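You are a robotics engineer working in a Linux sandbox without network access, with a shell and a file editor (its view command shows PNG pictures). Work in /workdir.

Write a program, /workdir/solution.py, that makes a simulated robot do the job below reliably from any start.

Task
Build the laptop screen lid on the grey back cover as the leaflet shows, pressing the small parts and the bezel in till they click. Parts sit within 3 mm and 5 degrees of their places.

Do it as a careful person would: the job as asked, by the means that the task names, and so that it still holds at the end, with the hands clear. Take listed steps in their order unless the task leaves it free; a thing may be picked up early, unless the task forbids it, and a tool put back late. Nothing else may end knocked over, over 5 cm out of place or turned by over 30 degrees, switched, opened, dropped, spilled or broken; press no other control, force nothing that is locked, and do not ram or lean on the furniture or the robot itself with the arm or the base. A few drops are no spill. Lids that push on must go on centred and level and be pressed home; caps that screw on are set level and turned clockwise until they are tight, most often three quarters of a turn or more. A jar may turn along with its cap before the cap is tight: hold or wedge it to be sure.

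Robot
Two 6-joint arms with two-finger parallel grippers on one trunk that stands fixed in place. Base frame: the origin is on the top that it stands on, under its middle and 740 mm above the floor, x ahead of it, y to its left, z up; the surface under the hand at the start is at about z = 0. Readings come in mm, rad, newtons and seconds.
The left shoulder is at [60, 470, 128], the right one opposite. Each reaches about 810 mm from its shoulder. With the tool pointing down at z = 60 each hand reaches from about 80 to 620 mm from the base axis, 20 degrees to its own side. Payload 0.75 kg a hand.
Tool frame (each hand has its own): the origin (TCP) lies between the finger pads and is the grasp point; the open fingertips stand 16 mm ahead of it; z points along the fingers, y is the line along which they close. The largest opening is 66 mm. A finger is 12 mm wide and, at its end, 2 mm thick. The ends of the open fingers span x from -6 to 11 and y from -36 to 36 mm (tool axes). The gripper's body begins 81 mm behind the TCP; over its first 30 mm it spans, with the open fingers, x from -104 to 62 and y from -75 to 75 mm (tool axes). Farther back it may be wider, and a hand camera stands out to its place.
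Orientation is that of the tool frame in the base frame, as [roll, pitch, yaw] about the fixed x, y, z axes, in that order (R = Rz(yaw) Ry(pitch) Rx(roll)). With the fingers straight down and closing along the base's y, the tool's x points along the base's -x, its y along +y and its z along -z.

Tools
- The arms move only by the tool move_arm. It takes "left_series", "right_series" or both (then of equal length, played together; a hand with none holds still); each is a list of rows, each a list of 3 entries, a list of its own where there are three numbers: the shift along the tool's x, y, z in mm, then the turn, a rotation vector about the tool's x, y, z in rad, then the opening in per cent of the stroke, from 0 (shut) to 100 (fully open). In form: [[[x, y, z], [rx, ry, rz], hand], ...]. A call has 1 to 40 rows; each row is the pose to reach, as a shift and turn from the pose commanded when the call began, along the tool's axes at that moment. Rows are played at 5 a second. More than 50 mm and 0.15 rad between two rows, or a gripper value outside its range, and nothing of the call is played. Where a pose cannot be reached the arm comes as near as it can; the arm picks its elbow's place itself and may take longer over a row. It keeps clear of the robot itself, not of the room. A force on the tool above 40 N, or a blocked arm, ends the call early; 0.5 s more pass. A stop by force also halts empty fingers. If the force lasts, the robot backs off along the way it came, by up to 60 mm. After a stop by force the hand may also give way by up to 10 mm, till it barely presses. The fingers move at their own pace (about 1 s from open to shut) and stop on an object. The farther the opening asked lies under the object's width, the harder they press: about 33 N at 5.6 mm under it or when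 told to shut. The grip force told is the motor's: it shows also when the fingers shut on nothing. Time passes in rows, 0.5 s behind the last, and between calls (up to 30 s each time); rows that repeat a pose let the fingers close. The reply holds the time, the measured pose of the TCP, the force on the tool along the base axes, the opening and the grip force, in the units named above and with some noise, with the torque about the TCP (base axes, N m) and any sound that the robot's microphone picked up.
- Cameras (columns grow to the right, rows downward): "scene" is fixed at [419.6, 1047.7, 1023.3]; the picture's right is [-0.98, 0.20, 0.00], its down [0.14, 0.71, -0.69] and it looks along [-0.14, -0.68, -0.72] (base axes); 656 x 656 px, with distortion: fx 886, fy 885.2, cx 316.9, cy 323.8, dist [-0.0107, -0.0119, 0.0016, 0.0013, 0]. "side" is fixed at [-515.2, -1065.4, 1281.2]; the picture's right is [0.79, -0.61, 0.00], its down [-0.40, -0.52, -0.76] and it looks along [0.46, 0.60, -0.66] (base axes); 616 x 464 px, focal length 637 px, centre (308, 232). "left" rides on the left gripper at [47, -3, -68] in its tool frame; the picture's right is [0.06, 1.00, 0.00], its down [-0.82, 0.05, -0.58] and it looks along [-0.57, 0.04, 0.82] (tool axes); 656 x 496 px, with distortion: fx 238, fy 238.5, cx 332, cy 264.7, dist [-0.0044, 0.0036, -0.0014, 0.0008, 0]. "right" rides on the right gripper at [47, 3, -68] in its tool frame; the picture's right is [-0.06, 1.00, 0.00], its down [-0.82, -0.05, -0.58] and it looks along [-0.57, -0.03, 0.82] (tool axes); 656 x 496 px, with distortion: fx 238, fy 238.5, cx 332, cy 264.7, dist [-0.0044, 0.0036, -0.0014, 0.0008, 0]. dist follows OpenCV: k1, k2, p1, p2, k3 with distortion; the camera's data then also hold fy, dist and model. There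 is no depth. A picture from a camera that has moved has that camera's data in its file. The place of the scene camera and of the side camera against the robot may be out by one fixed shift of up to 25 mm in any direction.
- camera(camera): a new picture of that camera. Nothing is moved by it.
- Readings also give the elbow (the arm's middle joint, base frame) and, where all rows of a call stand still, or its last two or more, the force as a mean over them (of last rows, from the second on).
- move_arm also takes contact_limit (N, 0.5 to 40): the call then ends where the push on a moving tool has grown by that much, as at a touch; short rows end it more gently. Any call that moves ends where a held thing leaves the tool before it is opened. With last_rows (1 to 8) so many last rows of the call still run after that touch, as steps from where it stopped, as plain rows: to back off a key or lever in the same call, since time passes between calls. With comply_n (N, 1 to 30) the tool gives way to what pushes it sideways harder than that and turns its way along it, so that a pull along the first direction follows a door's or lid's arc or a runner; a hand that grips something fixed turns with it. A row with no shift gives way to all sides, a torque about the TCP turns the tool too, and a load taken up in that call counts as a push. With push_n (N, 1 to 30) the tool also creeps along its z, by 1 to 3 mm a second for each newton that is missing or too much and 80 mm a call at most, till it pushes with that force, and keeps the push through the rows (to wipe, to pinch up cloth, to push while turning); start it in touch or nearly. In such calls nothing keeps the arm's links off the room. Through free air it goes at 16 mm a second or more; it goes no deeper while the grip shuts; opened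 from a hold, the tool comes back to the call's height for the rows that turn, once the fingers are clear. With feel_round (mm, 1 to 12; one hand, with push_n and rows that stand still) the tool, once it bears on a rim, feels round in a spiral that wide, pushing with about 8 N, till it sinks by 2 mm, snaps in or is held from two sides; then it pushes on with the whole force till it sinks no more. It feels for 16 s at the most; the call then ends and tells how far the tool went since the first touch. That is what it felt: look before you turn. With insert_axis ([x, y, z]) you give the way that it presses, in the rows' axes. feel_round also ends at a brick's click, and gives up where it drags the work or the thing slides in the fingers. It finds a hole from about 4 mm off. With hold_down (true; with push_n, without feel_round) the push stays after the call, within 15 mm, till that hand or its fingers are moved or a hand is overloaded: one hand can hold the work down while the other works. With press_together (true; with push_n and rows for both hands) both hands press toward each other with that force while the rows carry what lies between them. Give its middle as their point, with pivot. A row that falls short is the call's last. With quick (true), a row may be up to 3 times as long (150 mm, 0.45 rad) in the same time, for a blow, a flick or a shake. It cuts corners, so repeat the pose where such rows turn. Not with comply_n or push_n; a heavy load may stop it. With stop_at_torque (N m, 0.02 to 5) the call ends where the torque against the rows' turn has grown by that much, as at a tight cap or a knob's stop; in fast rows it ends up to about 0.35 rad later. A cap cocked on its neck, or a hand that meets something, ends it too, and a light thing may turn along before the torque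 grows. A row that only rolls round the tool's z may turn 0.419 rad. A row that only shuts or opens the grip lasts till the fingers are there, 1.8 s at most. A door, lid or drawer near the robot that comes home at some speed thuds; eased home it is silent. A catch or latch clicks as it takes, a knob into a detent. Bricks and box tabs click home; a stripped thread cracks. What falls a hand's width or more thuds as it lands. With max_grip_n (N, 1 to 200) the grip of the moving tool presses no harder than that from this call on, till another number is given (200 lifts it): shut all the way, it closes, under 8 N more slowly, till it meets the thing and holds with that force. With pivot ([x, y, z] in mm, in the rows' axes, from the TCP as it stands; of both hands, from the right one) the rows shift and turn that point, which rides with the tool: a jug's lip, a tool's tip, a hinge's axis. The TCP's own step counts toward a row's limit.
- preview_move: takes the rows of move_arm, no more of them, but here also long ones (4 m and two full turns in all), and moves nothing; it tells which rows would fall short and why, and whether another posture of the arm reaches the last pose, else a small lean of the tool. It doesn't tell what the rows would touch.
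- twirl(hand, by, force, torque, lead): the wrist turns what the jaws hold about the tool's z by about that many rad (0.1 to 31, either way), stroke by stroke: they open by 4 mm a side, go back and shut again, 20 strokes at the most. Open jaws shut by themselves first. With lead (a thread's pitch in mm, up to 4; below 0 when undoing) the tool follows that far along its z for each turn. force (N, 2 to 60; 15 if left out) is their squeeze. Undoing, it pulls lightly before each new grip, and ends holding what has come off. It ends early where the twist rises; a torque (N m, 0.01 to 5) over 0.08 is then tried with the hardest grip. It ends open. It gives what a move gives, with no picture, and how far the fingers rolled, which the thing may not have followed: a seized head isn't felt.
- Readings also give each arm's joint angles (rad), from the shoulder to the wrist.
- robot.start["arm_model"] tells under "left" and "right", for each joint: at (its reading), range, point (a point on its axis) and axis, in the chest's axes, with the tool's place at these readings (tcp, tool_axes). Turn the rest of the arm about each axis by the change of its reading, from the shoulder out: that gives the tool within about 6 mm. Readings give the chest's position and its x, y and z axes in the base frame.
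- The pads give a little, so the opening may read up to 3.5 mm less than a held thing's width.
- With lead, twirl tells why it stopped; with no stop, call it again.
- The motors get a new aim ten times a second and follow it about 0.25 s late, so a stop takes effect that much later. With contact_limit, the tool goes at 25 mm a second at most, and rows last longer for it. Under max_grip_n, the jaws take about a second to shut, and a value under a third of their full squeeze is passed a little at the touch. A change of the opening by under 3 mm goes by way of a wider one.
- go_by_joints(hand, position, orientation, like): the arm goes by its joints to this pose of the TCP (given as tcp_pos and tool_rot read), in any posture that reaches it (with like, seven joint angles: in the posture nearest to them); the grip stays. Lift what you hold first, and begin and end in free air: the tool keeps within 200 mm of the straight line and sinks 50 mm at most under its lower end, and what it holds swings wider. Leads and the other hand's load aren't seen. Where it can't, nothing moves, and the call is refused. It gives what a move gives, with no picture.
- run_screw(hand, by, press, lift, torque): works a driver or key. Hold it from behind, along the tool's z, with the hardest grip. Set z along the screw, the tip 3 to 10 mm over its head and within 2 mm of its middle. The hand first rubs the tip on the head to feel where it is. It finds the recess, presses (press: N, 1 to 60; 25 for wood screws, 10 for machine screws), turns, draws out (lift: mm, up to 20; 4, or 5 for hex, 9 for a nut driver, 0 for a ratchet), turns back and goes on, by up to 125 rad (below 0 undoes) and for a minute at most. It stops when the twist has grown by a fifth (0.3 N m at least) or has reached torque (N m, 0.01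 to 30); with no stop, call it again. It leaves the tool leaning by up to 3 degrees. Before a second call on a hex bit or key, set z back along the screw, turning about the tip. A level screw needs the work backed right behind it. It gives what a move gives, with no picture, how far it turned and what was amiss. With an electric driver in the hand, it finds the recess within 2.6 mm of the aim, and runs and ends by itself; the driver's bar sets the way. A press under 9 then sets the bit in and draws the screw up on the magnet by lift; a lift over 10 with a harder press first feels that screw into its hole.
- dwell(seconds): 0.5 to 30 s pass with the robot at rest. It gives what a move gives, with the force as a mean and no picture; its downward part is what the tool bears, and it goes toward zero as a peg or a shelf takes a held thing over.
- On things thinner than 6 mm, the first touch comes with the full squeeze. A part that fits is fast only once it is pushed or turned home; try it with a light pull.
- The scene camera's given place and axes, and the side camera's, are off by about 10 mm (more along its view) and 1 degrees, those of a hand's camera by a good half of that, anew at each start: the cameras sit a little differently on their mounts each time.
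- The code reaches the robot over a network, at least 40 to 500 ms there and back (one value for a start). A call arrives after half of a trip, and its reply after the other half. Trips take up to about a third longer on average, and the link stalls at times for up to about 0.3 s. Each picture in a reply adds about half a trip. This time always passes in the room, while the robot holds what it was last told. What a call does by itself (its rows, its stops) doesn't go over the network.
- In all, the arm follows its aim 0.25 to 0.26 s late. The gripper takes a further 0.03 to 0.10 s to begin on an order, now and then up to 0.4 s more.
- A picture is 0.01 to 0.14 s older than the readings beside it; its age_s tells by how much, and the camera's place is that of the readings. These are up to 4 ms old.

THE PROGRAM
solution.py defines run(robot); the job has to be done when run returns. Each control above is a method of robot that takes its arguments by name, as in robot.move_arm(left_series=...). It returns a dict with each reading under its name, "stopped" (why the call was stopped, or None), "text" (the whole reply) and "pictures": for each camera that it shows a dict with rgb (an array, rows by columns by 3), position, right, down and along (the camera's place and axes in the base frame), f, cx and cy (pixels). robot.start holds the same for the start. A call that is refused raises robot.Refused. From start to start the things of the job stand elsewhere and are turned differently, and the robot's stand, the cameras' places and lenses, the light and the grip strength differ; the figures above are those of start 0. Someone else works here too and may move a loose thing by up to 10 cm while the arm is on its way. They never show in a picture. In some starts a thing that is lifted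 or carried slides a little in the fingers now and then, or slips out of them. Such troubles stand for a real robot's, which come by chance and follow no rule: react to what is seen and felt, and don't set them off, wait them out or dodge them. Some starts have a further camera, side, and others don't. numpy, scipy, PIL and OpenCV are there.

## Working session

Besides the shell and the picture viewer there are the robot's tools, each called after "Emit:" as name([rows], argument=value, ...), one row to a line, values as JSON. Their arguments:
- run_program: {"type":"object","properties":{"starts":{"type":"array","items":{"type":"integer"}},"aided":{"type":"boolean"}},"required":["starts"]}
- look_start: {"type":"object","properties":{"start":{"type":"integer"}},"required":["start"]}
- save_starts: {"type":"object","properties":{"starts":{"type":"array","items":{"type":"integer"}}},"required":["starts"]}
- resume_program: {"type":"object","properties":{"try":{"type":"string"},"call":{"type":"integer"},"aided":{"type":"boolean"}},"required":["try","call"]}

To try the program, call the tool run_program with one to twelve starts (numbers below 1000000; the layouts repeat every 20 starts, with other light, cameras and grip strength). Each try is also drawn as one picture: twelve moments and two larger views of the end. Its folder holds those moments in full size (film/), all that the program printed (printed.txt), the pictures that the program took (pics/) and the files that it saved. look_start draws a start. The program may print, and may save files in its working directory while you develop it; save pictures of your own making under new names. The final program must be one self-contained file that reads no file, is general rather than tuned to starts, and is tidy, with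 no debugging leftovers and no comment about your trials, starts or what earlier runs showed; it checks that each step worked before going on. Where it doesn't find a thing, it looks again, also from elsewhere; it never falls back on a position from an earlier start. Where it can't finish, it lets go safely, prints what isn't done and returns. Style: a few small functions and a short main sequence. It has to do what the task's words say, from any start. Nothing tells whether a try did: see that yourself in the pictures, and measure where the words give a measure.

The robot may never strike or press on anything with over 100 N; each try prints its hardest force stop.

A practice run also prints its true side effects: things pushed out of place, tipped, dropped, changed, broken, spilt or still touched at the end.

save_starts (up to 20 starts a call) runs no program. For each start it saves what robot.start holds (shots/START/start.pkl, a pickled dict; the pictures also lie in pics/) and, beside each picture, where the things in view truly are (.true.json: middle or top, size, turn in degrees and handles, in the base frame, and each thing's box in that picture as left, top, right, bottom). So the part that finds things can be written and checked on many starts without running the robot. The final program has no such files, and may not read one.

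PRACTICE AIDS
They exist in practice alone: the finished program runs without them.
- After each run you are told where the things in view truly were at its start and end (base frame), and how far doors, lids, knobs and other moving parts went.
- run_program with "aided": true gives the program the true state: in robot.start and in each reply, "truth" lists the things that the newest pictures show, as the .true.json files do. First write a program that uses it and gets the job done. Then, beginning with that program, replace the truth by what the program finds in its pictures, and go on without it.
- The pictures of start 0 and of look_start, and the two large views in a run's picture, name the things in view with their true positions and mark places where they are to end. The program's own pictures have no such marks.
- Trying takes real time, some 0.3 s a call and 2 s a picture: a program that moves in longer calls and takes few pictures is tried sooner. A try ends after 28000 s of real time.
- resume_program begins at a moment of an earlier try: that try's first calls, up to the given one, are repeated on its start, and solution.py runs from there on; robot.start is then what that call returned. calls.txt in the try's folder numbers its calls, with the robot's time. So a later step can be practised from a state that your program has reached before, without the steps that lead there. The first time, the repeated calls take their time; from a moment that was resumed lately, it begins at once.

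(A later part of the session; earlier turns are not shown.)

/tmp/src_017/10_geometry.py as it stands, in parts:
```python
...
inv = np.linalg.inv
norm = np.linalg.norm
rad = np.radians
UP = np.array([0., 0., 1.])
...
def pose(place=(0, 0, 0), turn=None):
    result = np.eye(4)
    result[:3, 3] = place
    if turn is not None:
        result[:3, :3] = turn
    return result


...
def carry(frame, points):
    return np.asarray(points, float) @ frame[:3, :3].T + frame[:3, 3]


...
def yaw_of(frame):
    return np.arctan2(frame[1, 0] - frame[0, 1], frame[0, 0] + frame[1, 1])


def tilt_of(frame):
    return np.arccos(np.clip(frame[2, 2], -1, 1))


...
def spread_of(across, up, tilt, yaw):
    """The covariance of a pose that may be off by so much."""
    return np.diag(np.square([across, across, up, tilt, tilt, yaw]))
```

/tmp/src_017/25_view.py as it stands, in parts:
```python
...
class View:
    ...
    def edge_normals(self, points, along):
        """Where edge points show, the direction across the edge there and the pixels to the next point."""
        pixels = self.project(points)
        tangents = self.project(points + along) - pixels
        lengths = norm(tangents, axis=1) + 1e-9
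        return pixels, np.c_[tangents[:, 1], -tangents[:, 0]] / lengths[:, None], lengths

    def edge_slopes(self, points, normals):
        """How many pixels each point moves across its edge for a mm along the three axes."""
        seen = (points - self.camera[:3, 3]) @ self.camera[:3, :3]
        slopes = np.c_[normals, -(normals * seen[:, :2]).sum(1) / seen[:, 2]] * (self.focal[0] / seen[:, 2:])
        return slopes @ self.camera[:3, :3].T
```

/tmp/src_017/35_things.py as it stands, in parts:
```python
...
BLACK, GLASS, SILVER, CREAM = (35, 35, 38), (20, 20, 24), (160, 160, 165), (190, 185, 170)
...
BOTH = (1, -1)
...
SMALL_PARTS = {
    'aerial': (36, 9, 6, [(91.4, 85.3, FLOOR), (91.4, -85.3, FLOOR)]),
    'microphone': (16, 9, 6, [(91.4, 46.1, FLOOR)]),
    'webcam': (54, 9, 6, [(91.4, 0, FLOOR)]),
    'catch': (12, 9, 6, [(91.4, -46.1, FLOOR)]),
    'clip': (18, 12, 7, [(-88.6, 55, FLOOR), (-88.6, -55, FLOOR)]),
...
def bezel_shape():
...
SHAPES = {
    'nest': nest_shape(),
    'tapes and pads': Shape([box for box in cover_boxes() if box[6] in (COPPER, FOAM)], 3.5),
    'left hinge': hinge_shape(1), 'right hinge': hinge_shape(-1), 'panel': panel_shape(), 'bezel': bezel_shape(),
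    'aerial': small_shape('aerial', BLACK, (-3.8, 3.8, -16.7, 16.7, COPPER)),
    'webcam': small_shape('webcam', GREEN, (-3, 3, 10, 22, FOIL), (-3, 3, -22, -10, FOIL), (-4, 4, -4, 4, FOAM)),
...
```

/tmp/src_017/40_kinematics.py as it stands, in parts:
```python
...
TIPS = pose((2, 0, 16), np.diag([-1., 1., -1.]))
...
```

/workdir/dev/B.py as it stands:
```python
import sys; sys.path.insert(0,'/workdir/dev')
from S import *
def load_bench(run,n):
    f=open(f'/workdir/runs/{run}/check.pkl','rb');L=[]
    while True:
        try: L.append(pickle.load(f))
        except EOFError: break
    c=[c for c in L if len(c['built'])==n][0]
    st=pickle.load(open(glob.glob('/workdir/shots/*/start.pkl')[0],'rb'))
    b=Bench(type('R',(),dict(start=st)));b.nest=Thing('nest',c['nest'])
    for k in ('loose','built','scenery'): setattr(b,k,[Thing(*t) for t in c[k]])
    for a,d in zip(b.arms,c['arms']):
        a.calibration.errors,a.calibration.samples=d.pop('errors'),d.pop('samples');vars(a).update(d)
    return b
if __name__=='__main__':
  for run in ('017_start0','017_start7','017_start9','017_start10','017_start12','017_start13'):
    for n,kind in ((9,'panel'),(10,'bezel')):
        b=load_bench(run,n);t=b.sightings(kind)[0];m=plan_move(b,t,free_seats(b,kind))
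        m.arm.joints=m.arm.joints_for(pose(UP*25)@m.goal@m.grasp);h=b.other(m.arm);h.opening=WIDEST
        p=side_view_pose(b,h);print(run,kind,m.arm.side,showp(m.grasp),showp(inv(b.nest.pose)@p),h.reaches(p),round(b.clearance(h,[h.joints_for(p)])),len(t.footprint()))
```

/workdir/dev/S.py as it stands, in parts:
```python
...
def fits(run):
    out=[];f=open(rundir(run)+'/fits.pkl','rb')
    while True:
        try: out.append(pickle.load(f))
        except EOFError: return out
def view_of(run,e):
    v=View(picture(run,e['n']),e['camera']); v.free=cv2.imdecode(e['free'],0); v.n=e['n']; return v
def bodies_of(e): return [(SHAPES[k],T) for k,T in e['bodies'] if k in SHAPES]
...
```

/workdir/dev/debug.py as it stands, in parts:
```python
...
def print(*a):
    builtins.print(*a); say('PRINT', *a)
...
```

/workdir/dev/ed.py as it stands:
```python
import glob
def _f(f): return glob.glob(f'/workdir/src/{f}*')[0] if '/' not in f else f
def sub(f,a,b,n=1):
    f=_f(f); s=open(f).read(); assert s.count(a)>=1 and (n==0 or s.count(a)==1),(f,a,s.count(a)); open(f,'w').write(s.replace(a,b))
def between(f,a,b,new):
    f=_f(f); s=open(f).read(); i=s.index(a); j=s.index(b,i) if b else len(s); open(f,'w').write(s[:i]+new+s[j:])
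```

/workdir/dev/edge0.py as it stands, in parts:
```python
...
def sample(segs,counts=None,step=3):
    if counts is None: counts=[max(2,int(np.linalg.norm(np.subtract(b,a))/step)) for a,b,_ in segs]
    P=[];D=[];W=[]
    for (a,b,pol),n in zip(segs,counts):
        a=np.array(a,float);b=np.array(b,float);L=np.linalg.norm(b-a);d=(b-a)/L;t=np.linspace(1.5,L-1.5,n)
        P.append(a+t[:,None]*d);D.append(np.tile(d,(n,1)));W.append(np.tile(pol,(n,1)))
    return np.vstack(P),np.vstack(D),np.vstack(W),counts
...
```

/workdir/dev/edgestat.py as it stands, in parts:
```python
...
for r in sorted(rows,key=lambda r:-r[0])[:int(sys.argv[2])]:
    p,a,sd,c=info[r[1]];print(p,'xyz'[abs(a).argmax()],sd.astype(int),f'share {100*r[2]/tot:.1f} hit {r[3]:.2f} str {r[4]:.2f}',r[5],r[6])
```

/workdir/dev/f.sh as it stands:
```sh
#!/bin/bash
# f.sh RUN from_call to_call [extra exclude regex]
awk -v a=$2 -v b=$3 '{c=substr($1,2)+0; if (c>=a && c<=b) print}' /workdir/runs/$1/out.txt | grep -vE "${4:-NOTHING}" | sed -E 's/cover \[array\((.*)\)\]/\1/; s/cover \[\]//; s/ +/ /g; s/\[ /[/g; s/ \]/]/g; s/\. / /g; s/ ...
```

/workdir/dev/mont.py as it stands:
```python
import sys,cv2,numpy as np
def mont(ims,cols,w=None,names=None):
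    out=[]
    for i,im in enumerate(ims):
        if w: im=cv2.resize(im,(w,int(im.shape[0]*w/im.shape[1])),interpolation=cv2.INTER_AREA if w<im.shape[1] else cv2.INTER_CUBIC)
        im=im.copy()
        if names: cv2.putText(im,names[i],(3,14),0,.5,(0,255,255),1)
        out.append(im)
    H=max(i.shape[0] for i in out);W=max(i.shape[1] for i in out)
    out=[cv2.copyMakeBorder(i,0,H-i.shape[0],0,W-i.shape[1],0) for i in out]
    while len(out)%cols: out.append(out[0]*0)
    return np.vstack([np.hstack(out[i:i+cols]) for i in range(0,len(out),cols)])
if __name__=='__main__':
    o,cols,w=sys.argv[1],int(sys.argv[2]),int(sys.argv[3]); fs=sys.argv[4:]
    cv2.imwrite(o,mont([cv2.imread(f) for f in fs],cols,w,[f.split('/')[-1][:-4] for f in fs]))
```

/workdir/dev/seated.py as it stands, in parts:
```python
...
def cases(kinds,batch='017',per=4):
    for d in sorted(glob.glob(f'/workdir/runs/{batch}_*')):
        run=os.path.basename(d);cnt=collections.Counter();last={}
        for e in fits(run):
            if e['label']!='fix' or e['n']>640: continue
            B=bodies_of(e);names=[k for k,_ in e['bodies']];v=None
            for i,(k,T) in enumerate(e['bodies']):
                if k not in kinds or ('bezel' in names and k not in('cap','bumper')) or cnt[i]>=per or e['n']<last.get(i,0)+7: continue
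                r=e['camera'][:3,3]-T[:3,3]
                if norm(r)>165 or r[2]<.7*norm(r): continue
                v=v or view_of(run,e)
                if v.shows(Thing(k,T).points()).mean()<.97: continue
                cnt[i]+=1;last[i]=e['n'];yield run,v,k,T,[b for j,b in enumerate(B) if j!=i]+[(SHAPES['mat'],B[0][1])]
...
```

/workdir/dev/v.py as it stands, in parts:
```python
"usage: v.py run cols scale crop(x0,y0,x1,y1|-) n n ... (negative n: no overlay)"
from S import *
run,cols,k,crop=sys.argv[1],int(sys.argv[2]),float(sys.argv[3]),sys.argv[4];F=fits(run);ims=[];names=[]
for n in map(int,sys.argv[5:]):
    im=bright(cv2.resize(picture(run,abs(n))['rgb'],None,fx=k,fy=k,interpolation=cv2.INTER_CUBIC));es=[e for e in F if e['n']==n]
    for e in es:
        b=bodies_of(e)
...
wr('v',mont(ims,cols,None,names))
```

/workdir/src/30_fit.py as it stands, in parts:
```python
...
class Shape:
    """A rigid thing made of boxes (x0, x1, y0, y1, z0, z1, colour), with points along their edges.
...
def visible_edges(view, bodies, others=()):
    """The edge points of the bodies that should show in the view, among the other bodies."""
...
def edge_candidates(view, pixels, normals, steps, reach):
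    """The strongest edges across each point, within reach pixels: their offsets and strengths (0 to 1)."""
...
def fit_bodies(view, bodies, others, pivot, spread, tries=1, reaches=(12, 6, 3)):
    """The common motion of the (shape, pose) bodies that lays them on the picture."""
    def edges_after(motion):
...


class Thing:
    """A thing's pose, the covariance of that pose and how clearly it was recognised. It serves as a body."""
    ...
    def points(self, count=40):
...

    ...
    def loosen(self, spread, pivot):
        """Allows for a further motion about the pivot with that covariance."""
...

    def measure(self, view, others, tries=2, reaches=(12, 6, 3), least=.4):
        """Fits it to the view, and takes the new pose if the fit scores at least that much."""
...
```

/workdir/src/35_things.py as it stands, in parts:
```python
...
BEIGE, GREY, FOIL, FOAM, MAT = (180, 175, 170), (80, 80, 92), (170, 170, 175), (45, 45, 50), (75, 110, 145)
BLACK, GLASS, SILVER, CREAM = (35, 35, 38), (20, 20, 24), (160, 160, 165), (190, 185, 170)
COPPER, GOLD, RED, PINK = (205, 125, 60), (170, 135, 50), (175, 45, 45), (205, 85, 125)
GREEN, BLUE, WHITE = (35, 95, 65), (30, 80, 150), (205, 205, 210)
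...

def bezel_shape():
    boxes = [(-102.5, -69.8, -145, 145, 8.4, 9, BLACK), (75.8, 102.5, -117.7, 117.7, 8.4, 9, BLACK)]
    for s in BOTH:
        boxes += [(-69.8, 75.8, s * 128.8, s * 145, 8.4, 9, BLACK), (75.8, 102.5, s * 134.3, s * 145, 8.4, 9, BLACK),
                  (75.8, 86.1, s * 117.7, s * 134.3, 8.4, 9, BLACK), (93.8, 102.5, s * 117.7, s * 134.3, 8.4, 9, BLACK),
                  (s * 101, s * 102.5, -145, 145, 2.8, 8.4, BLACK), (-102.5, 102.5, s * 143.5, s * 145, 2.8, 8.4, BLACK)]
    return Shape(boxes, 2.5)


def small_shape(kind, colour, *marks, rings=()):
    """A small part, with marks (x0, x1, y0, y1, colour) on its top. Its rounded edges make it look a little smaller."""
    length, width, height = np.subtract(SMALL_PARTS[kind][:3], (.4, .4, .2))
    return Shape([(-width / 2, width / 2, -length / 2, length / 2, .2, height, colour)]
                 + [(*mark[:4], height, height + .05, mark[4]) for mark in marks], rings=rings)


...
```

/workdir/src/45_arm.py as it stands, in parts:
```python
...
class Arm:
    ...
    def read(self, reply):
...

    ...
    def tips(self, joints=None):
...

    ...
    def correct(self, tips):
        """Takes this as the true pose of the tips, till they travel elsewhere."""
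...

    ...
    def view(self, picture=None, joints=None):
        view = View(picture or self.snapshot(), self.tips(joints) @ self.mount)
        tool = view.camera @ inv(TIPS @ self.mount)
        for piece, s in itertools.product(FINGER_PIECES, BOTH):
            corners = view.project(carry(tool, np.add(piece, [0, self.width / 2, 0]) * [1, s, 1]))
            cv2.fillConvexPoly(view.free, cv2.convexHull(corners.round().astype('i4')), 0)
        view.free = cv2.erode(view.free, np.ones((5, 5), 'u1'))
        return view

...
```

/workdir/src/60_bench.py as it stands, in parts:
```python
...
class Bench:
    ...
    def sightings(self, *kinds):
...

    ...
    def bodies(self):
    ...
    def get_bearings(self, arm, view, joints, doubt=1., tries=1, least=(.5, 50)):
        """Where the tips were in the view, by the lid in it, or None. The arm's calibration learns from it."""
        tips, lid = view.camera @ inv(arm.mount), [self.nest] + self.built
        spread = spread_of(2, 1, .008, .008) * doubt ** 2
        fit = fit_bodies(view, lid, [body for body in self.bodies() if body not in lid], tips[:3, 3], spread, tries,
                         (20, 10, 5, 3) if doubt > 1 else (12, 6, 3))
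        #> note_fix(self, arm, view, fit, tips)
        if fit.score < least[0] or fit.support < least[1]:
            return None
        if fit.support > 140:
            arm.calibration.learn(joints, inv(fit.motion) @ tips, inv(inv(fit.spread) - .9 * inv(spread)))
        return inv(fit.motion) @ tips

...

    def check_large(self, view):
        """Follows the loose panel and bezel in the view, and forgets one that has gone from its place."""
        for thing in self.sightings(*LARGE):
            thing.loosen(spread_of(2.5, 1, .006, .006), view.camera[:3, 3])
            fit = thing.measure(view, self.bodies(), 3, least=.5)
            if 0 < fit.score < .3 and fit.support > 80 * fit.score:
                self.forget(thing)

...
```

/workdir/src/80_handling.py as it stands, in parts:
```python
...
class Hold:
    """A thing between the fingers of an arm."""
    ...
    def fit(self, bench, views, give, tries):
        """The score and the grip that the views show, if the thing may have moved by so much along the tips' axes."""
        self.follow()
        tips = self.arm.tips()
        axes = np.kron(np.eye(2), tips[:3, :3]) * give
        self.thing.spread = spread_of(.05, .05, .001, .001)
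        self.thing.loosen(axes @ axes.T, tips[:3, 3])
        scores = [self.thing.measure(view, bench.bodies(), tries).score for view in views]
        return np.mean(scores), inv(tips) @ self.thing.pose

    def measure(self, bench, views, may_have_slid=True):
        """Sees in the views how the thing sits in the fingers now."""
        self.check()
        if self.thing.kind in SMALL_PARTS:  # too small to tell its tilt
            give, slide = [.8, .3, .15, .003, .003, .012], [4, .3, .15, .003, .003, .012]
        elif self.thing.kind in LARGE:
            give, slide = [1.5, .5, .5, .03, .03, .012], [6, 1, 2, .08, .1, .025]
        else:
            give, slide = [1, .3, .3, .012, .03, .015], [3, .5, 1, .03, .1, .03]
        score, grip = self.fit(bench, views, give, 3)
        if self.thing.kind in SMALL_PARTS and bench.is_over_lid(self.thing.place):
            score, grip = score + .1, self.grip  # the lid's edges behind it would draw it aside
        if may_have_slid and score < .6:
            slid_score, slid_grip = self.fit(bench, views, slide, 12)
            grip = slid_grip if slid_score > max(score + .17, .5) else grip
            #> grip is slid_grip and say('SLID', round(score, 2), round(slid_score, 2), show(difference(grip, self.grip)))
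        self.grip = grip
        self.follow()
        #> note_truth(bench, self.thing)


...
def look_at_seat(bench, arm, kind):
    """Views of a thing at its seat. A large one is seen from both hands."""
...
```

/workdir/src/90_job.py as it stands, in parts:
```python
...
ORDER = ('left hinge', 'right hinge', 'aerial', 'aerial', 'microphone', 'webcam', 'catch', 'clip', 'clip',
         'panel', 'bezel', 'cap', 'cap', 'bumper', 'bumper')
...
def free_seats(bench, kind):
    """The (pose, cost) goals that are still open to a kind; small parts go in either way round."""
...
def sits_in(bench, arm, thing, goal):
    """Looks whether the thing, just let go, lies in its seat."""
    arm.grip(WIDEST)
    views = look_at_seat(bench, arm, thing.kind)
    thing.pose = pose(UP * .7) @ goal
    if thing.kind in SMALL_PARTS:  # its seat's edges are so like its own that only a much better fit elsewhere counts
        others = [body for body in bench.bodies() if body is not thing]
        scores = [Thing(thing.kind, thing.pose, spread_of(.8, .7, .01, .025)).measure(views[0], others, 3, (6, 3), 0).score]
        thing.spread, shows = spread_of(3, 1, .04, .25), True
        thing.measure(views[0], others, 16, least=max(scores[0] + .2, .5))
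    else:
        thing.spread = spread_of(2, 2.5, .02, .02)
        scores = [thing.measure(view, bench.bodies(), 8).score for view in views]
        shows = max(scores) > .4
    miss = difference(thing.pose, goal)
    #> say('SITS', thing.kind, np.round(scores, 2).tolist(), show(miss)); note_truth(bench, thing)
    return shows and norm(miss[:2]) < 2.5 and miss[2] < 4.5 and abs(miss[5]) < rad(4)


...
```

View /workdir/view/v.png

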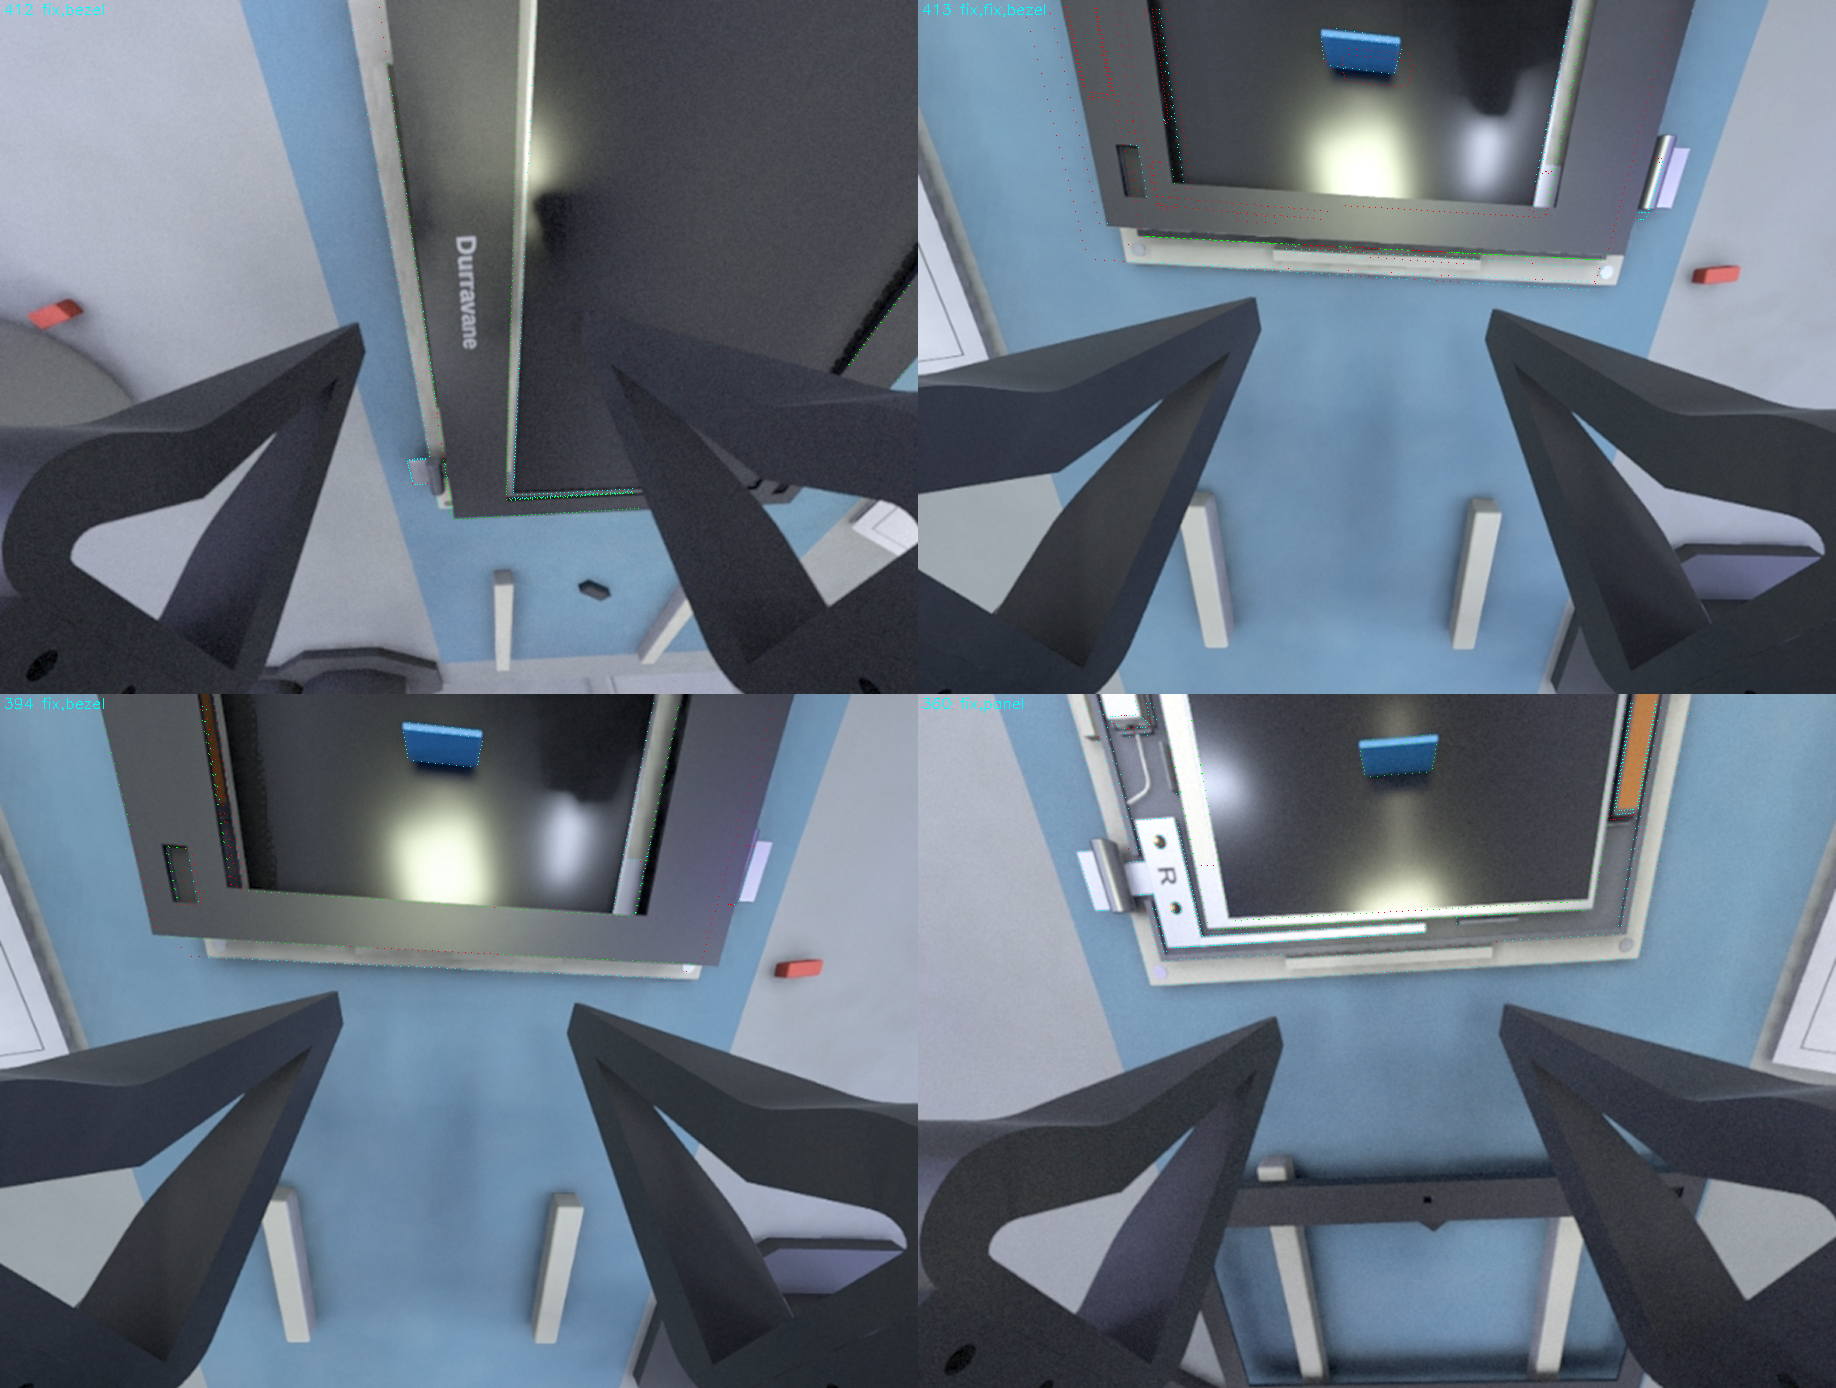

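```bash
cd /workdir && for k in panel bezel; do for r in runs/018_*; do grep -A1 "SITS $k" $r/out.txt | grep -v '^--' | sed -E 's/^\[[0-9]+ [0-9]+s\] +//; s/cover.*//; s/ +/ /g; s/\[ /[/g; s/\. / /g; s/(SITS|TRUE) [a-z]+//' | paste - - | sed "s/^/${r##*start}/"; done; done; dev/f.sh 018_start16 414 720 "loose|fix|travel|large|width|at grasp|poke|miss|see|press|side" | grep -E "TOUCH|PRINT|move|heard|SLID" | cut -c1-100
```

```text
0 [0.94, 0.65] [0.2 0.1 -0 0 -0.3 0.4]	 [3 0 12 0 0 0.] tilt 0 [12.0, 34.0] est-true [0.2 0.1 -0 ] 
1 [0.85, 0.55] [0.3 0.4 -0.2 -0.2 -0.2 -0.2]	 [3 1 12 0 0 0.] tilt 0 [12.0, 34.0] est-true [0.3 -0.6 -0.2] 
14 [0.79, 0.67] [0.1 0.3 -0.2 -0 0.2 -0.1]	 [3 0 12 0 0 0.] tilt 0 [12.0, 34.0] est-true [0.1 0.3 -0.2] 
16 [0.91, 0.66] [2.2 -0.4 1.8 0 -1.5 -0.6]	 [5 0 11 0 0 -1.] tilt 2 [11.0, 38.0] est-true [0.2 -0.4 2.8] 
17 [0.95, 0.59] [0.5 0.3 0.1 -0.1 -0.1 -0 ]	 [3 0 12 0 0 0.] tilt 0 [12.0, 34.0] est-true [0.5 0.3 0.1] 
18 [0.93, 0.67] [0.7 -0 -0.3 -0.2 -0.2 -0.2]	 [3 0 12 0 0 0.] tilt 0 [12.0, 34.0] est-true [0.7 -0 -0.3] 
2 [0.95, 0.39] [-0.1 -0.2 1.5 -0.1 -0.6 -0.2]	 [3 1 12 0 0 0.] tilt 0 [12.0, 34.0] est-true [-0.1 -1.2 1.5] 
4 [0.89, 0.66] [0.5 -0 0.2 -0 -0.3 -0 ]	 [4 0 12 0 0 0.] tilt 0 [12.0, 34.0] est-true [-0.5 0 0.2] 
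5 [0.95, 0.58] [0.5 -0.3 -0.1 -0.2 0 -0.3]	 [3 -1 12 0 0 0.] tilt 0 [12.0, 34.0] est-true [0.5 0.7 -0.1] 
6 [0.83, 0.51] [1.6 -0.1 1.6 -0.3 0.4 -0.2]	 [3 0 12 0 0 0.] tilt 0 [12.0, 34.0] est-true [1.6 -0.1 1.6] 
8 [0.97, 0.7] [0.1 0.7 -0.2 -0.1 -0.3 -0.2]	 [3 1 12 0 0 0.] tilt 0 [12.0, 34.0] est-true [0.1 -0.3 -0.2] 
0 [0.55, 0.59] [-0.1 0.4 0.9 -0.1 -0 -0.4]	 [1 0 11 0 0 0.] tilt 0 [11.0, 19.0] est-true [-1.2 0.4 -1 ] 
1 [0.68, 0.34] [0.2 1.3 1.9 0.5 0.7 0.2]	 [1 -1 11 0 0 0.] tilt 1 [11.0, 24.0] est-true [-0.7 2.3 -0 ] 
14 [0.6, 0.6] [0 -0.1 0.2 0.3 0.8 -0.4]	 [0 0 11 0 0 0.] tilt 0 [11.0, 19.0] est-true [0 -0.1 -1.7] 
16 [0.72, 0.47] [-1 0.1 0.1 -0.3 0.8 0 ]	 [1 -3 10 0 0 0.] tilt 1 [10.0, 25.0] est-true [-2 3.1 -0.8] 
16 [0.66, 0.4] [-1.1 0.8 -0.3 -0.8 -0.4 0.3]	 [1 0 11 0 0 0.] tilt 1 [11.0, 22.0] est-true [-2.1 0.8 -2.2] 
16 [0.7, 0.49] [-1.6 0.1 -2.1 1 0.2 0.1]	 [0 -1 11 0 0 0.] tilt 1 [11.0, 22.0] est-true [-1.6 1.1 -4 ] 
16 [0.68, 0.61] [-0.2 -0.3 0.8 -0 -0 -0.3]	 [0 0 11 0 0 0.] tilt 0 [11.0, 19.0] est-true [-0.2 -0.3 -1.1] 
17 [0.66, 0.64] [-0.7 0.3 0.8 0.1 -0.2 -0.4]	 [0 0 11 0 0 0.] tilt 0 [11.0, 19.0] est-true [-0.7 0.4 -1.1] 
18 [0.69, 0.61] [-0.1 0.4 0.5 0.1 0.1 -0.1]	 [1 0 11 0 0 0.] tilt 0 [11.0, 19.0] est-true [-1.1 0.4 -1.4] 
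2 [0.77, 0.64] [-0.3 -0 1 0 -0.2 -0.4]	 [0 1 11 0 0 0.] tilt 0 [11.0, 19.0] est-true [-0.3 -1 -0.9] 
4 [0.54, 0.46] [0.2 0.7 -3.4 2.2 -0.6 -0 ]	 [1 0 11 0 0 0.] tilt 0 [11.0, 19.0] est-true [-0.8 0.7 -5.3] 
5 [0.74, 0.53] [-0.7 0.2 -0.2 0.3 0 -0.1]	 [0 -1 11 0 0 0.] tilt 0 [11.0, 19.0] est-true [-0.7 1.1 -2.1] 
6 [0.56, 0.52] [0 1.3 1.4 0.1 0.8 -0.8]	 [1 0 11 0 0 0.] tilt 0 [11.0, 19.0] est-true [-1 1.3 -0.5] 
8 [0.67, 0.64] [-0 -0.1 1.1 -0.1 -0.1 -0.2]	 [1 0 11 0 0 0.] tilt 0 [11.0, 19.0] est-true [-1 -0.1 -0.8] 
[452] PRINT the bezel did not click
[452] == move bezel left 6.1 grasp [-86 0 6 0 0 -90] from [312.7 46.6 9.2 -0.3 0.8 -0] to [313.7 46.
[487] TOUCH bezel [-0 -0.7 -1 -0.5 1 -0.1]
[534] PRINT the bezel did not click
[534] == move bezel right 11.2 grasp [-86 0 6 0 0 90] from [312.6 47.2 8.8 -0.8 -0.4 0.3] to [313.7 
[580] TOUCH bezel [0.8 0.4 0.9 0.9 0 0.1]
[626] PRINT the bezel did not click
[626] == move bezel left 12.5 grasp [-86 -0.5 6.7 0 10 90] from [312.1 46.5 7 1 0.2 0.1] to [313.7 4
[644] == move bezel right 10.0 grasp [-86 0 6 0 0 90] from [312.3 43.7 9.5 1 -0.3 -0.7] to [313.7 46
[667] TOUCH bezel [-0.2 0.5 0.5 -0.1 0.1 -0.1]
[682] TEXT heard: snap
[712] == move cap left 1.5 grasp [0 0 4.6 0 0 180] from [67.2 141.9 0 0 0 69.8] to [203.6 158.5 12 0
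```

```bash
cd /workdir && cat > dev/pairs.py <<'E'
from B import *
def pairs(batch,kind):
    for d in sorted(glob.glob(f'/workdir/runs/{batch}_*')):
        run=os.path.basename(d);L=open(d+'/out.txt').read().split('\n');F=None;ns=[];sits=False;cnt=0
        for l in L:
            m=re.search(r'  see (\w+) (\d+)',l)
            if m and m[1]==kind and int(m[2]) not in ns[-2:]: ns.append(int(m[2]))
            if 'SITS' in l: sits=True
            m=re.search(r'TRUE %s \[(.*?)\] tilt (\d+).*cover \[(.*)\]'%kind,l)
            if m:
                if len(ns)>1 and ns[-1]==ns[-2]+1 and cnt<8:
                    F=F or fits(run);cnt+=1
                    es=[next((e for e in F if e['n']==n and e['label']=='fix'),None) for n in ns[-2:]]
                    c=re.findall(r'-?\d+\.',m[3]);t=np.array(m[1].split(),float)
                    if c: t[:2]-=np.array(c,float)*.6
                    if all(es): yield run,es,t,sits
                ns=[]
            if 'TRUE' in l: sits=False
def replay(run,es,kind,sits,fn):
    b=load_bench(run,ORDER.index(kind));b.loose=[Thing(k,T) for k,T in es[0]['others']];t=b.sightings(kind)[0]
    arms=[next(a for a in b.arms if a.side==e['side']) for e in es]
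    for a,e in zip(arms,es):
        a.joints=e['joints'];a.calibration.learn=lambda *x:None;a.correct(e['camera']@inv(a.mount));a.view=lambda e=e:view_of(run,e);a.grip=lambda o:None
    goal=free_seats(b,kind)[0][0]
    if sits: sits_in(b,arms[0],t,goal)
    else:
        h=Hold.__new__(Hold);h.arm,h.thing,h.width=arms[0],t,0;h.grip=inv(h.arm.tips())@t.pose;h.check=lambda:None;b.hold=h
        h.measure(b,look_at_seat(b,h.arm,kind),False)
    T=inv(b.nest.pose)@t.pose
    return np.r_[T[:3,3],np.degrees(yaw_of(T))]
def evaluate(batch,kind,verbose=1.6):
    R=[]
    for run,es,t,sits in pairs(batch,kind):
        try: e=replay(run,es,kind,sits,None)-t[[0,1,2,5]]
        except Trouble as x: print('  ',run,es[0]['n'],x);continue
        R.append(e)
        if abs(e[:2]).max()>verbose: print('  ',run[9:],es[0]['n'],sits,e)
    R=np.array(R);print(kind,len(R),'mean',np.round(R.mean(0),2).tolist(),'sd',np.round(R.std(0),2).tolist())
if __name__=='__main__':
    for k in sys.argv[2:]: evaluate(sys.argv[1],k)
E
cd dev; export OMP_NUM_THREADS=1; time (python3 pairs.py 018 panel > /tmp/a & python3 pairs.py 018 bezel; wait; cat /tmp/a)
```

```text
   1 398 False [-1.6  4.9  2.3 -1. ]
   1 402 False [-0.8  3.1  3.9 -0.5]
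   1 407 False [-0.6  2.2  3.6 -0.6]
   1 415 True [-0.7  2.9 -0.   0.2]
   14 417 False [-0.1  1.7  1.2  0.3]
   16 373 False [-2.3 -0.2  0.5  0.6]
   16 400 False [-1.4  1.7 -2.1  0.2]
   16 404 False [-1.7  1.1 -1.2 -0.1]
   16 412 True [-2.   3.1 -0.8  0. ]
   17 380 False [-0.5  1.7  1.2  0. ]
   2 376 False [-1.7 -0.   2.7 -0.3]
   4 488 False [-0.5  2.3 -1.5  0.4]
bezel 47 mean [-0.75, 0.67, 0.18, -0.08] sd [0.59, 1.17, 2.03, 0.29]
   6 382 True [ 1.6 -0.1  1.6 -0.2]
panel 42 mean [0.17, 0.22, 1.54, -0.01] sd [0.52, 0.53, 1.16, 0.31]
real	1m34.575s
user	1m42.508s
sys	0m0.962s
```

```bash
cd /workdir && cat > dev/edgestat2.py <<'E'
from S import *
import random
kind=sys.argv[1];S=SHAPES[kind]
info=[]
for k in range(S.edge_numbers.max()+1):
    m=S.edge_numbers==k
    info.append((S.points[m].mean(0),S.along[m][0],S.sides[m][0],m.sum()) if m.any() else None)
stat=collections.defaultdict(list);scores=[]
random.seed(0)
for d in sorted(glob.glob('/workdir/runs/018_*')):
    run=os.path.basename(d);F=fits(run)
    E=[e for e in F if e['label']==kind and e['n']<640 and e['camera'][2,3]<260 and norm(e['bodies'][0][1][:2,3]-F[-1]['bodies'][0][1][:2,3])>200]
    for e in random.sample(E,min(len(E),int(sys.argv[2]))):
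        try: v=view_of(run,e)
        except Exception: continue
        B=bodies_of(e);O=[]
        piv=carry(e['camera'],(0,0,90))
        f=fit_bodies(v,B,O,piv,spread_of(2,1,.008,.008),1,(8,4,3));scores.append(f.score)
        if f.score<.5: continue
        B=[(s,f.motion@T) for s,T in B]
        ed=visible_edges(v,B[:1],B[1:]+O)
        if len(ed.points)<3: continue
        u,n,_=v.edge_normals(ed.points,ed.along);o,st=edge_candidates(v,u,n,ed.colour_steps,4)
        j=(st*np.exp(-o*o/8)).argmax(1);i=np.arange(len(j));o,st=o[i,j],st[i,j]
        sl=v.edge_slopes(ed.points,n)@B[0][1][:3,:3]
        for k in np.unique(ed.numbers):
            m=(ed.numbers==k)&(norm(sl,axis=1)>.9)
            if m.sum()>=1: stat[k].append((ed.weights[m].sum(),(st*np.exp(-.5*(o/.8)**2))[m].mean(),st[m].mean(),np.average(o[m],weights=st[m]+1e-6),sl[m].mean(0)))
print(len(scores),np.round(np.percentile(scores,[5,25,50,75]),3).tolist())
rows=[]
for k,L in stat.items():
    w=np.array([l[0] for l in L]);hit=np.average([l[1] for l in L],weights=w);s=np.array([l[2] for l in L])
    A=np.array([l[4] for l in L]);b=np.array([l[3] for l in L]);W=s
    x=np.linalg.solve(A.T@(A*W[:,None])+np.eye(3)*8,A.T@(W*b))
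    rows.append((w.sum()*(1-hit),k,w.sum(),hit,np.average(s,weights=w),x,len(L)))
tot=sum(r[2] for r in rows)
for r in sorted(rows,key=lambda r:-r[0])[:int(sys.argv[3])]:
    p,a,sd,c=info[r[1]];print(p,'xyz'[abs(a).argmax()],sd.astype(int),f'share {100*r[2]/tot:.1f} hit {r[3]:.2f} str {r[4]:.2f}',r[5],r[6])
E
cd dev; export OMP_NUM_THREADS=1; python3 edgestat2.py bezel 25 14; python3 v.py 018_start1 2 2 90,0,570,250 399 416 403 408
```

```text
149 [0.57, 0.702, 0.763, 0.816]
[-102.5    0.     9. ] y [-1  0  1] share 16.1 hit 0.76 str 0.86 [-0.   0.  -0.2] 105
[-69.8   0.    9. ] y [1 0 1] share 15.8 hit 0.79 str 0.87 [ 0.   0.  -0.1] 108
[102.5   0.    2.8] y [ 1  0 -1] share 4.4 hit 0.53 str 0.75 [-0.1 -0.  -0.4] 39
[75.8  0.   9. ] y [-1  0  1] share 8.2 hit 0.83 str 0.91 [-0.1  0.  -0.2] 107
[75.8  0.   8.4] y [-1  0 -1] share 5.1 hit 0.73 str 0.93 [0.1 0.  0.2] 67
[   3.  -128.8    8.4] x [ 0  1 -1] share 3.8 hit 0.63 str 0.91 [ 0.  -0.   0.4] 71
[-69.8   0.    8.4] y [ 1  0 -1] share 3.3 hit 0.60 str 0.85 [-0.1 -0.   0.2] 31
[102.5   0.    9. ] y [1 0 1] share 5.7 hit 0.77 str 0.87 [ 0.   0.  -0.1] 97
[102.5   0.    8.4] y [1 0 1] share 3.9 hit 0.73 str 0.85 [0.1 0.  0.3] 50
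[   3.  -128.8    9. ] x [0 1 1] share 4.5 hit 0.78 str 0.90 [ 0.  -0.  -0.2] 82
[  3.  128.8   8.4] x [ 0 -1 -1] share 2.7 hit 0.67 str 0.91 [-0.   0.1  0.3] 45
[   3. -145.    9.] x [ 0 -1  1] share 4.4 hit 0.84 str 0.95 [ 0.   0.  -0.2] 80
[102.5   0.    8.4] y [ 1  0 -1] share 1.8 hit 0.64 str 0.81 [0.1 0.  0.3] 38
[  3.  128.8   9. ] x [ 0 -1  1] share 2.8 hit 0.78 str 0.91 [-0.   0.  -0.1] 51
```

View /workdir/view/v.png

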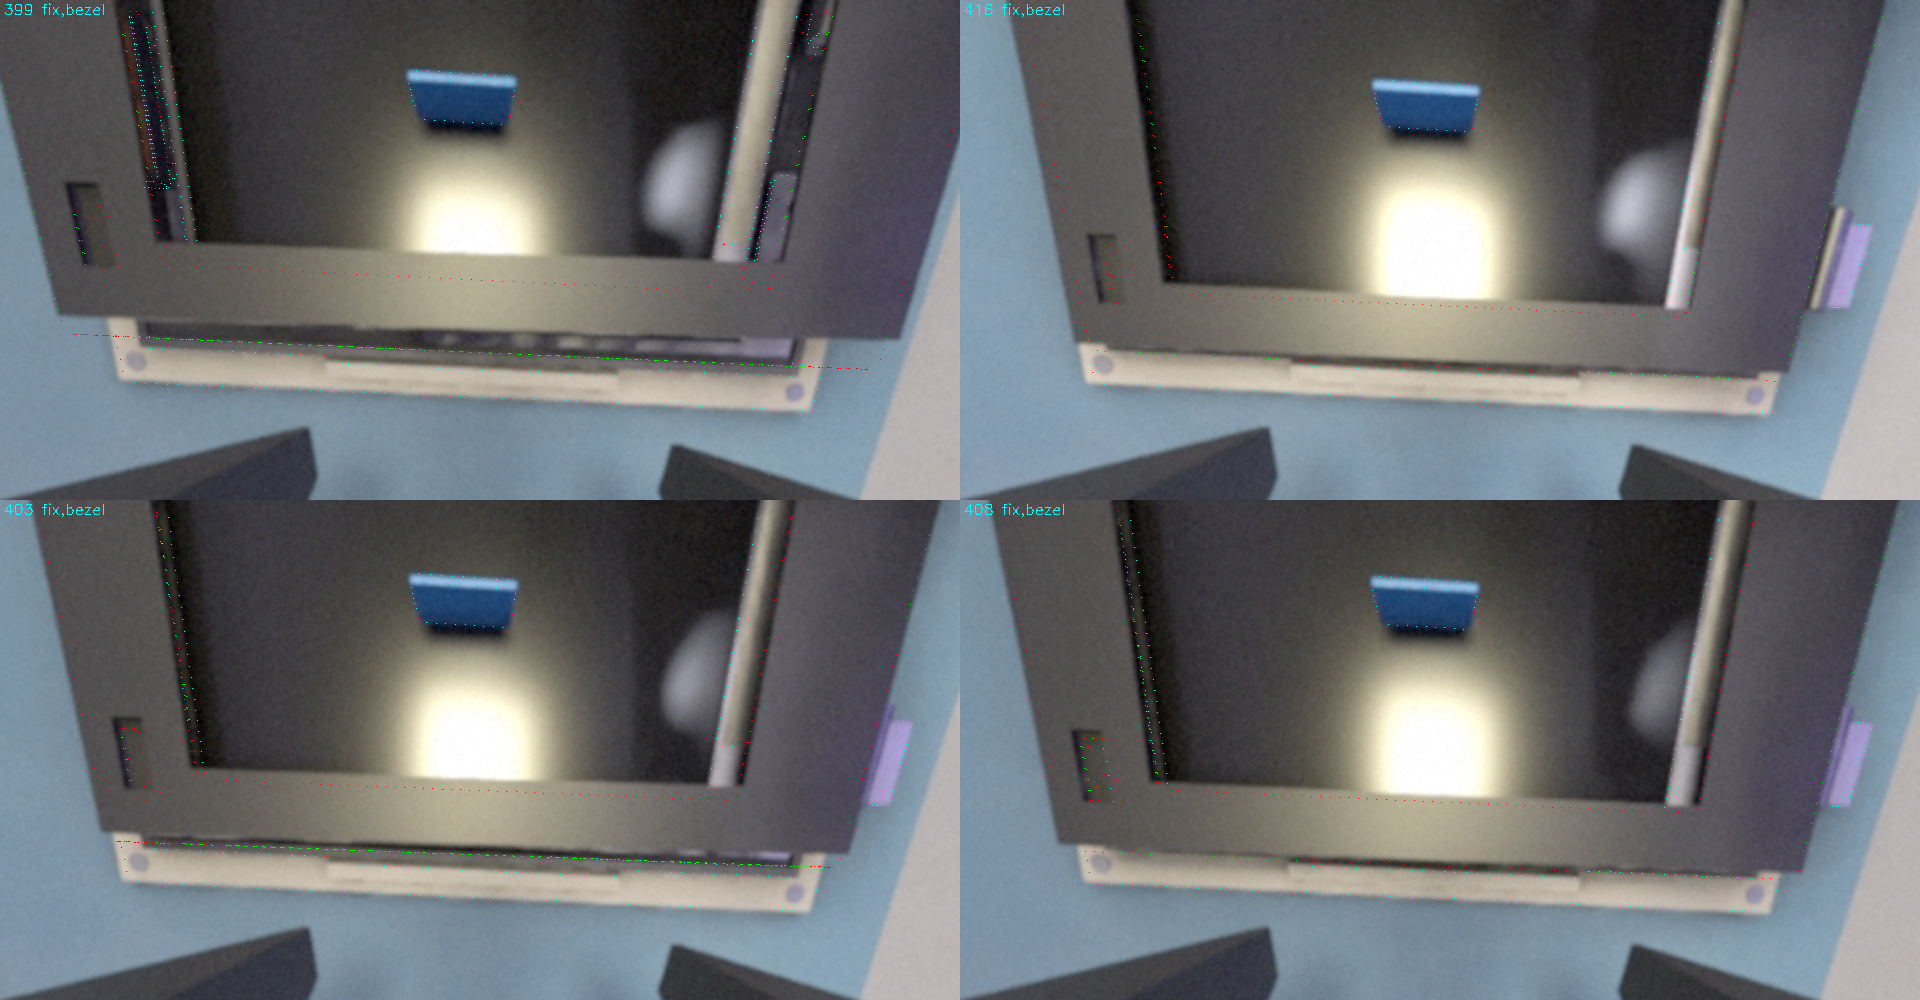

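```bash
cd /workdir && python3 - <<'E'
import sys; sys.path.insert(0,'dev')
from ed import *
sub('35',"BLACK, GLASS, SILVER, CREAM = (35, 35, 38), (20, 20, 24), (160, 160, 165), (190, 185, 170)\n","BLACK, SILVER, CREAM = (35, 35, 38), (160, 160, 165), (190, 185, 170)\nSATIN, GLASS = (62, 62, 68), (44, 44, 48)  # black, but glossy: either may show brighter than the other\n")
between('35','def bezel_shape','def small_shape','''def bezel_shape():
    plates, skirts = [(-101, -69.8, -143.5, 143.5), (75.8, 101, -117.7, 117.7)], []
    for s in BOTH:
        plates += [(-69.8, 75.8, s * 128.8, s * 143.5), (75.8, 101, s * 134.3, s * 143.5),
                   (75.8, 86.1, s * 117.7, s * 134.3), (93.8, 101, s * 117.7, s * 134.3)]
        skirts += [(s * 101, s * 102.5, -145, 145), (-101, 101, s * 143.5, s * 145)]
    return Shape([(*plate, 8.5, 9, SATIN) for plate in plates] + [(*skirt, 2.6, 9, SATIN) for skirt in skirts], 2.5)


''')
E
cd dev; export OMP_NUM_THREADS=1; python3 pairs.py 018 bezel > /tmp/a & sleep 3; cd ..; python3 - <<'E'
import sys; sys.path.insert(0,'dev')
from ed import *
sub('45',"        tool = view.camera @ inv(TIPS @ self.mount)\n","        tool = view.camera @ inv(TIPS @ self.mount)\n        view.spread, view.pivot = spread_of(2, 1, .008, .008), tool[:3, 3]  # how far off the camera's pose may be\n")
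sub('60',"spread = spread_of(2, 1, .008, .008) * doubt ** 2","spread = view.spread * doubt ** 2")
sub('60',"        if fit.support > 140:","        view.spread = 4 * fit.spread + spread_of(.5, .5, .002, .002)\n        if fit.support > 140:")
sub('80',"        scores = [self.thing.measure(view, bench.bodies(), tries).score for view in views]\n        return np.mean(scores), inv","        return bench.measure(self.thing, views, tries), inv")
sub('60',"    def check_large(self",'''    def measure(self, thing, views, tries):
        """Fits the thing to one view after the other, and tells the mean score."""
        scores = []
        for view in views:
            scores.append(thing.measure(view, self.bodies(), tries).score)
            thing.loosen(view.spread, view.pivot)
        return np.mean(scores)

    def check_large(self''')
sub('90',"""    views = look_at_seat(bench, arm, thing.kind)
    thing.pose = pose(UP * .7) @ goal
""","""    thing.pose = pose(UP * .7) @ goal
    views = look_at_seat(bench, arm, thing.kind)
""")
sub('90',"""        scores = [thing.measure(view, bench.bodies(), 8).score for view in views]
        shows = max(scores) > .4
""","""        score = bench.measure(thing, views, 8)
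""")
sub('90',"scores = [Thing(thing.kind, thing.pose, spread_of(.8, .7, .01, .025)).measure(views[0], others, 3, (6, 3), 0).score]","score = Thing(thing.kind, thing.pose, spread_of(.8, .7, .01, .025)).measure(views[0], others, 3, (6, 3), 0).score")
sub('90',"thing.spread, shows = spread_of(3, 1, .04, .25), True","thing.spread = spread_of(3, 1, .04, .25)")
sub('90',"scores[0] + .2","score + .2")
sub('90',"np.round(scores, 2).tolist()","round(score, 2)")
sub('90',"    return shows and norm(miss[:2]) < 2.5 and miss[2] < 4.5 and abs(miss[5]) < rad(4)","""    if thing.kind == 'panel':  # it gives no click, so nothing else tells that it rests on a rib
        return score > .4 and abs(miss[:2]).max() < 1.8 and tilt_of(thing.pose) < rad(1)
    return (score > .35 or thing.kind in SMALL_PARTS) and norm(miss[:2]) < 2.5 and miss[2] < 4.5 and abs(miss[5]) < rad(4)""")
E
cd dev; python3 pairs.py 018 bezel; wait; echo without loosen; cat /tmp/a
```

```text
without loosen
   0 379 False [-0.6 -2.2 -1.5 -0.4]
   1 398 False [-1.6  5.   2.5 -0.6]
   16 373 False [-2.2 -0.4  0.7  0.7]
   16 404 False [-1.6 -1.3  0.9 -0.2]
   018_start16 412 the lid does not show as it should
   2 376 False [-1.6 -0.1  2.6 -0.3]
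   4 488 False [-0.5  2.7 -2.1  0.4]
bezel 46 mean [-0.6, 0.09, 0.45, -0.11] sd [0.6, 1.01, 1.9, 0.28]Traceback (most recent call last):
  File "/workdir/dev/pairs.py", line 40, in <module>
    for k in sys.argv[2:]: evaluate(sys.argv[1],k)
                           ~~~~~~~~^^^^^^^^^^^^^^^
  File "/workdir/dev/pairs.py", line 34, in evaluate
    try: e=replay(run,es,kind,sits,None)-t[[0,1,2,5]]
           ~~~~~~^^^^^^^^^^^^^^^^^^^^^^^
  File "/workdir/dev/pairs.py", line 28, in replay
    h.measure(b,look_at_seat(b,h.arm,kind),False)
                ~~~~~~~~~~~~^^^^^^^^^^^^^^
  File "/workdir/src/80_handling.py", line 166, in look_at_seat
    return [bench.look(each, True) for each in [arm] + [bench.other(arm)] * (kind in LARGE)]
            ~~~~~~~~~~^^^^^^^^^^^^
  File "/workdir/src/60_bench.py", line 80, in look
    tips = self.get_bearings(arm, view, arm.joints, 1, 3 if sure else 1, least)
  File "/workdir/src/60_bench.py", line 63, in get_bearings
    spread = view.spread * doubt ** 2
             ^^^^^^^^^^^
AttributeError: 'View' object has no attribute 'spread'
```

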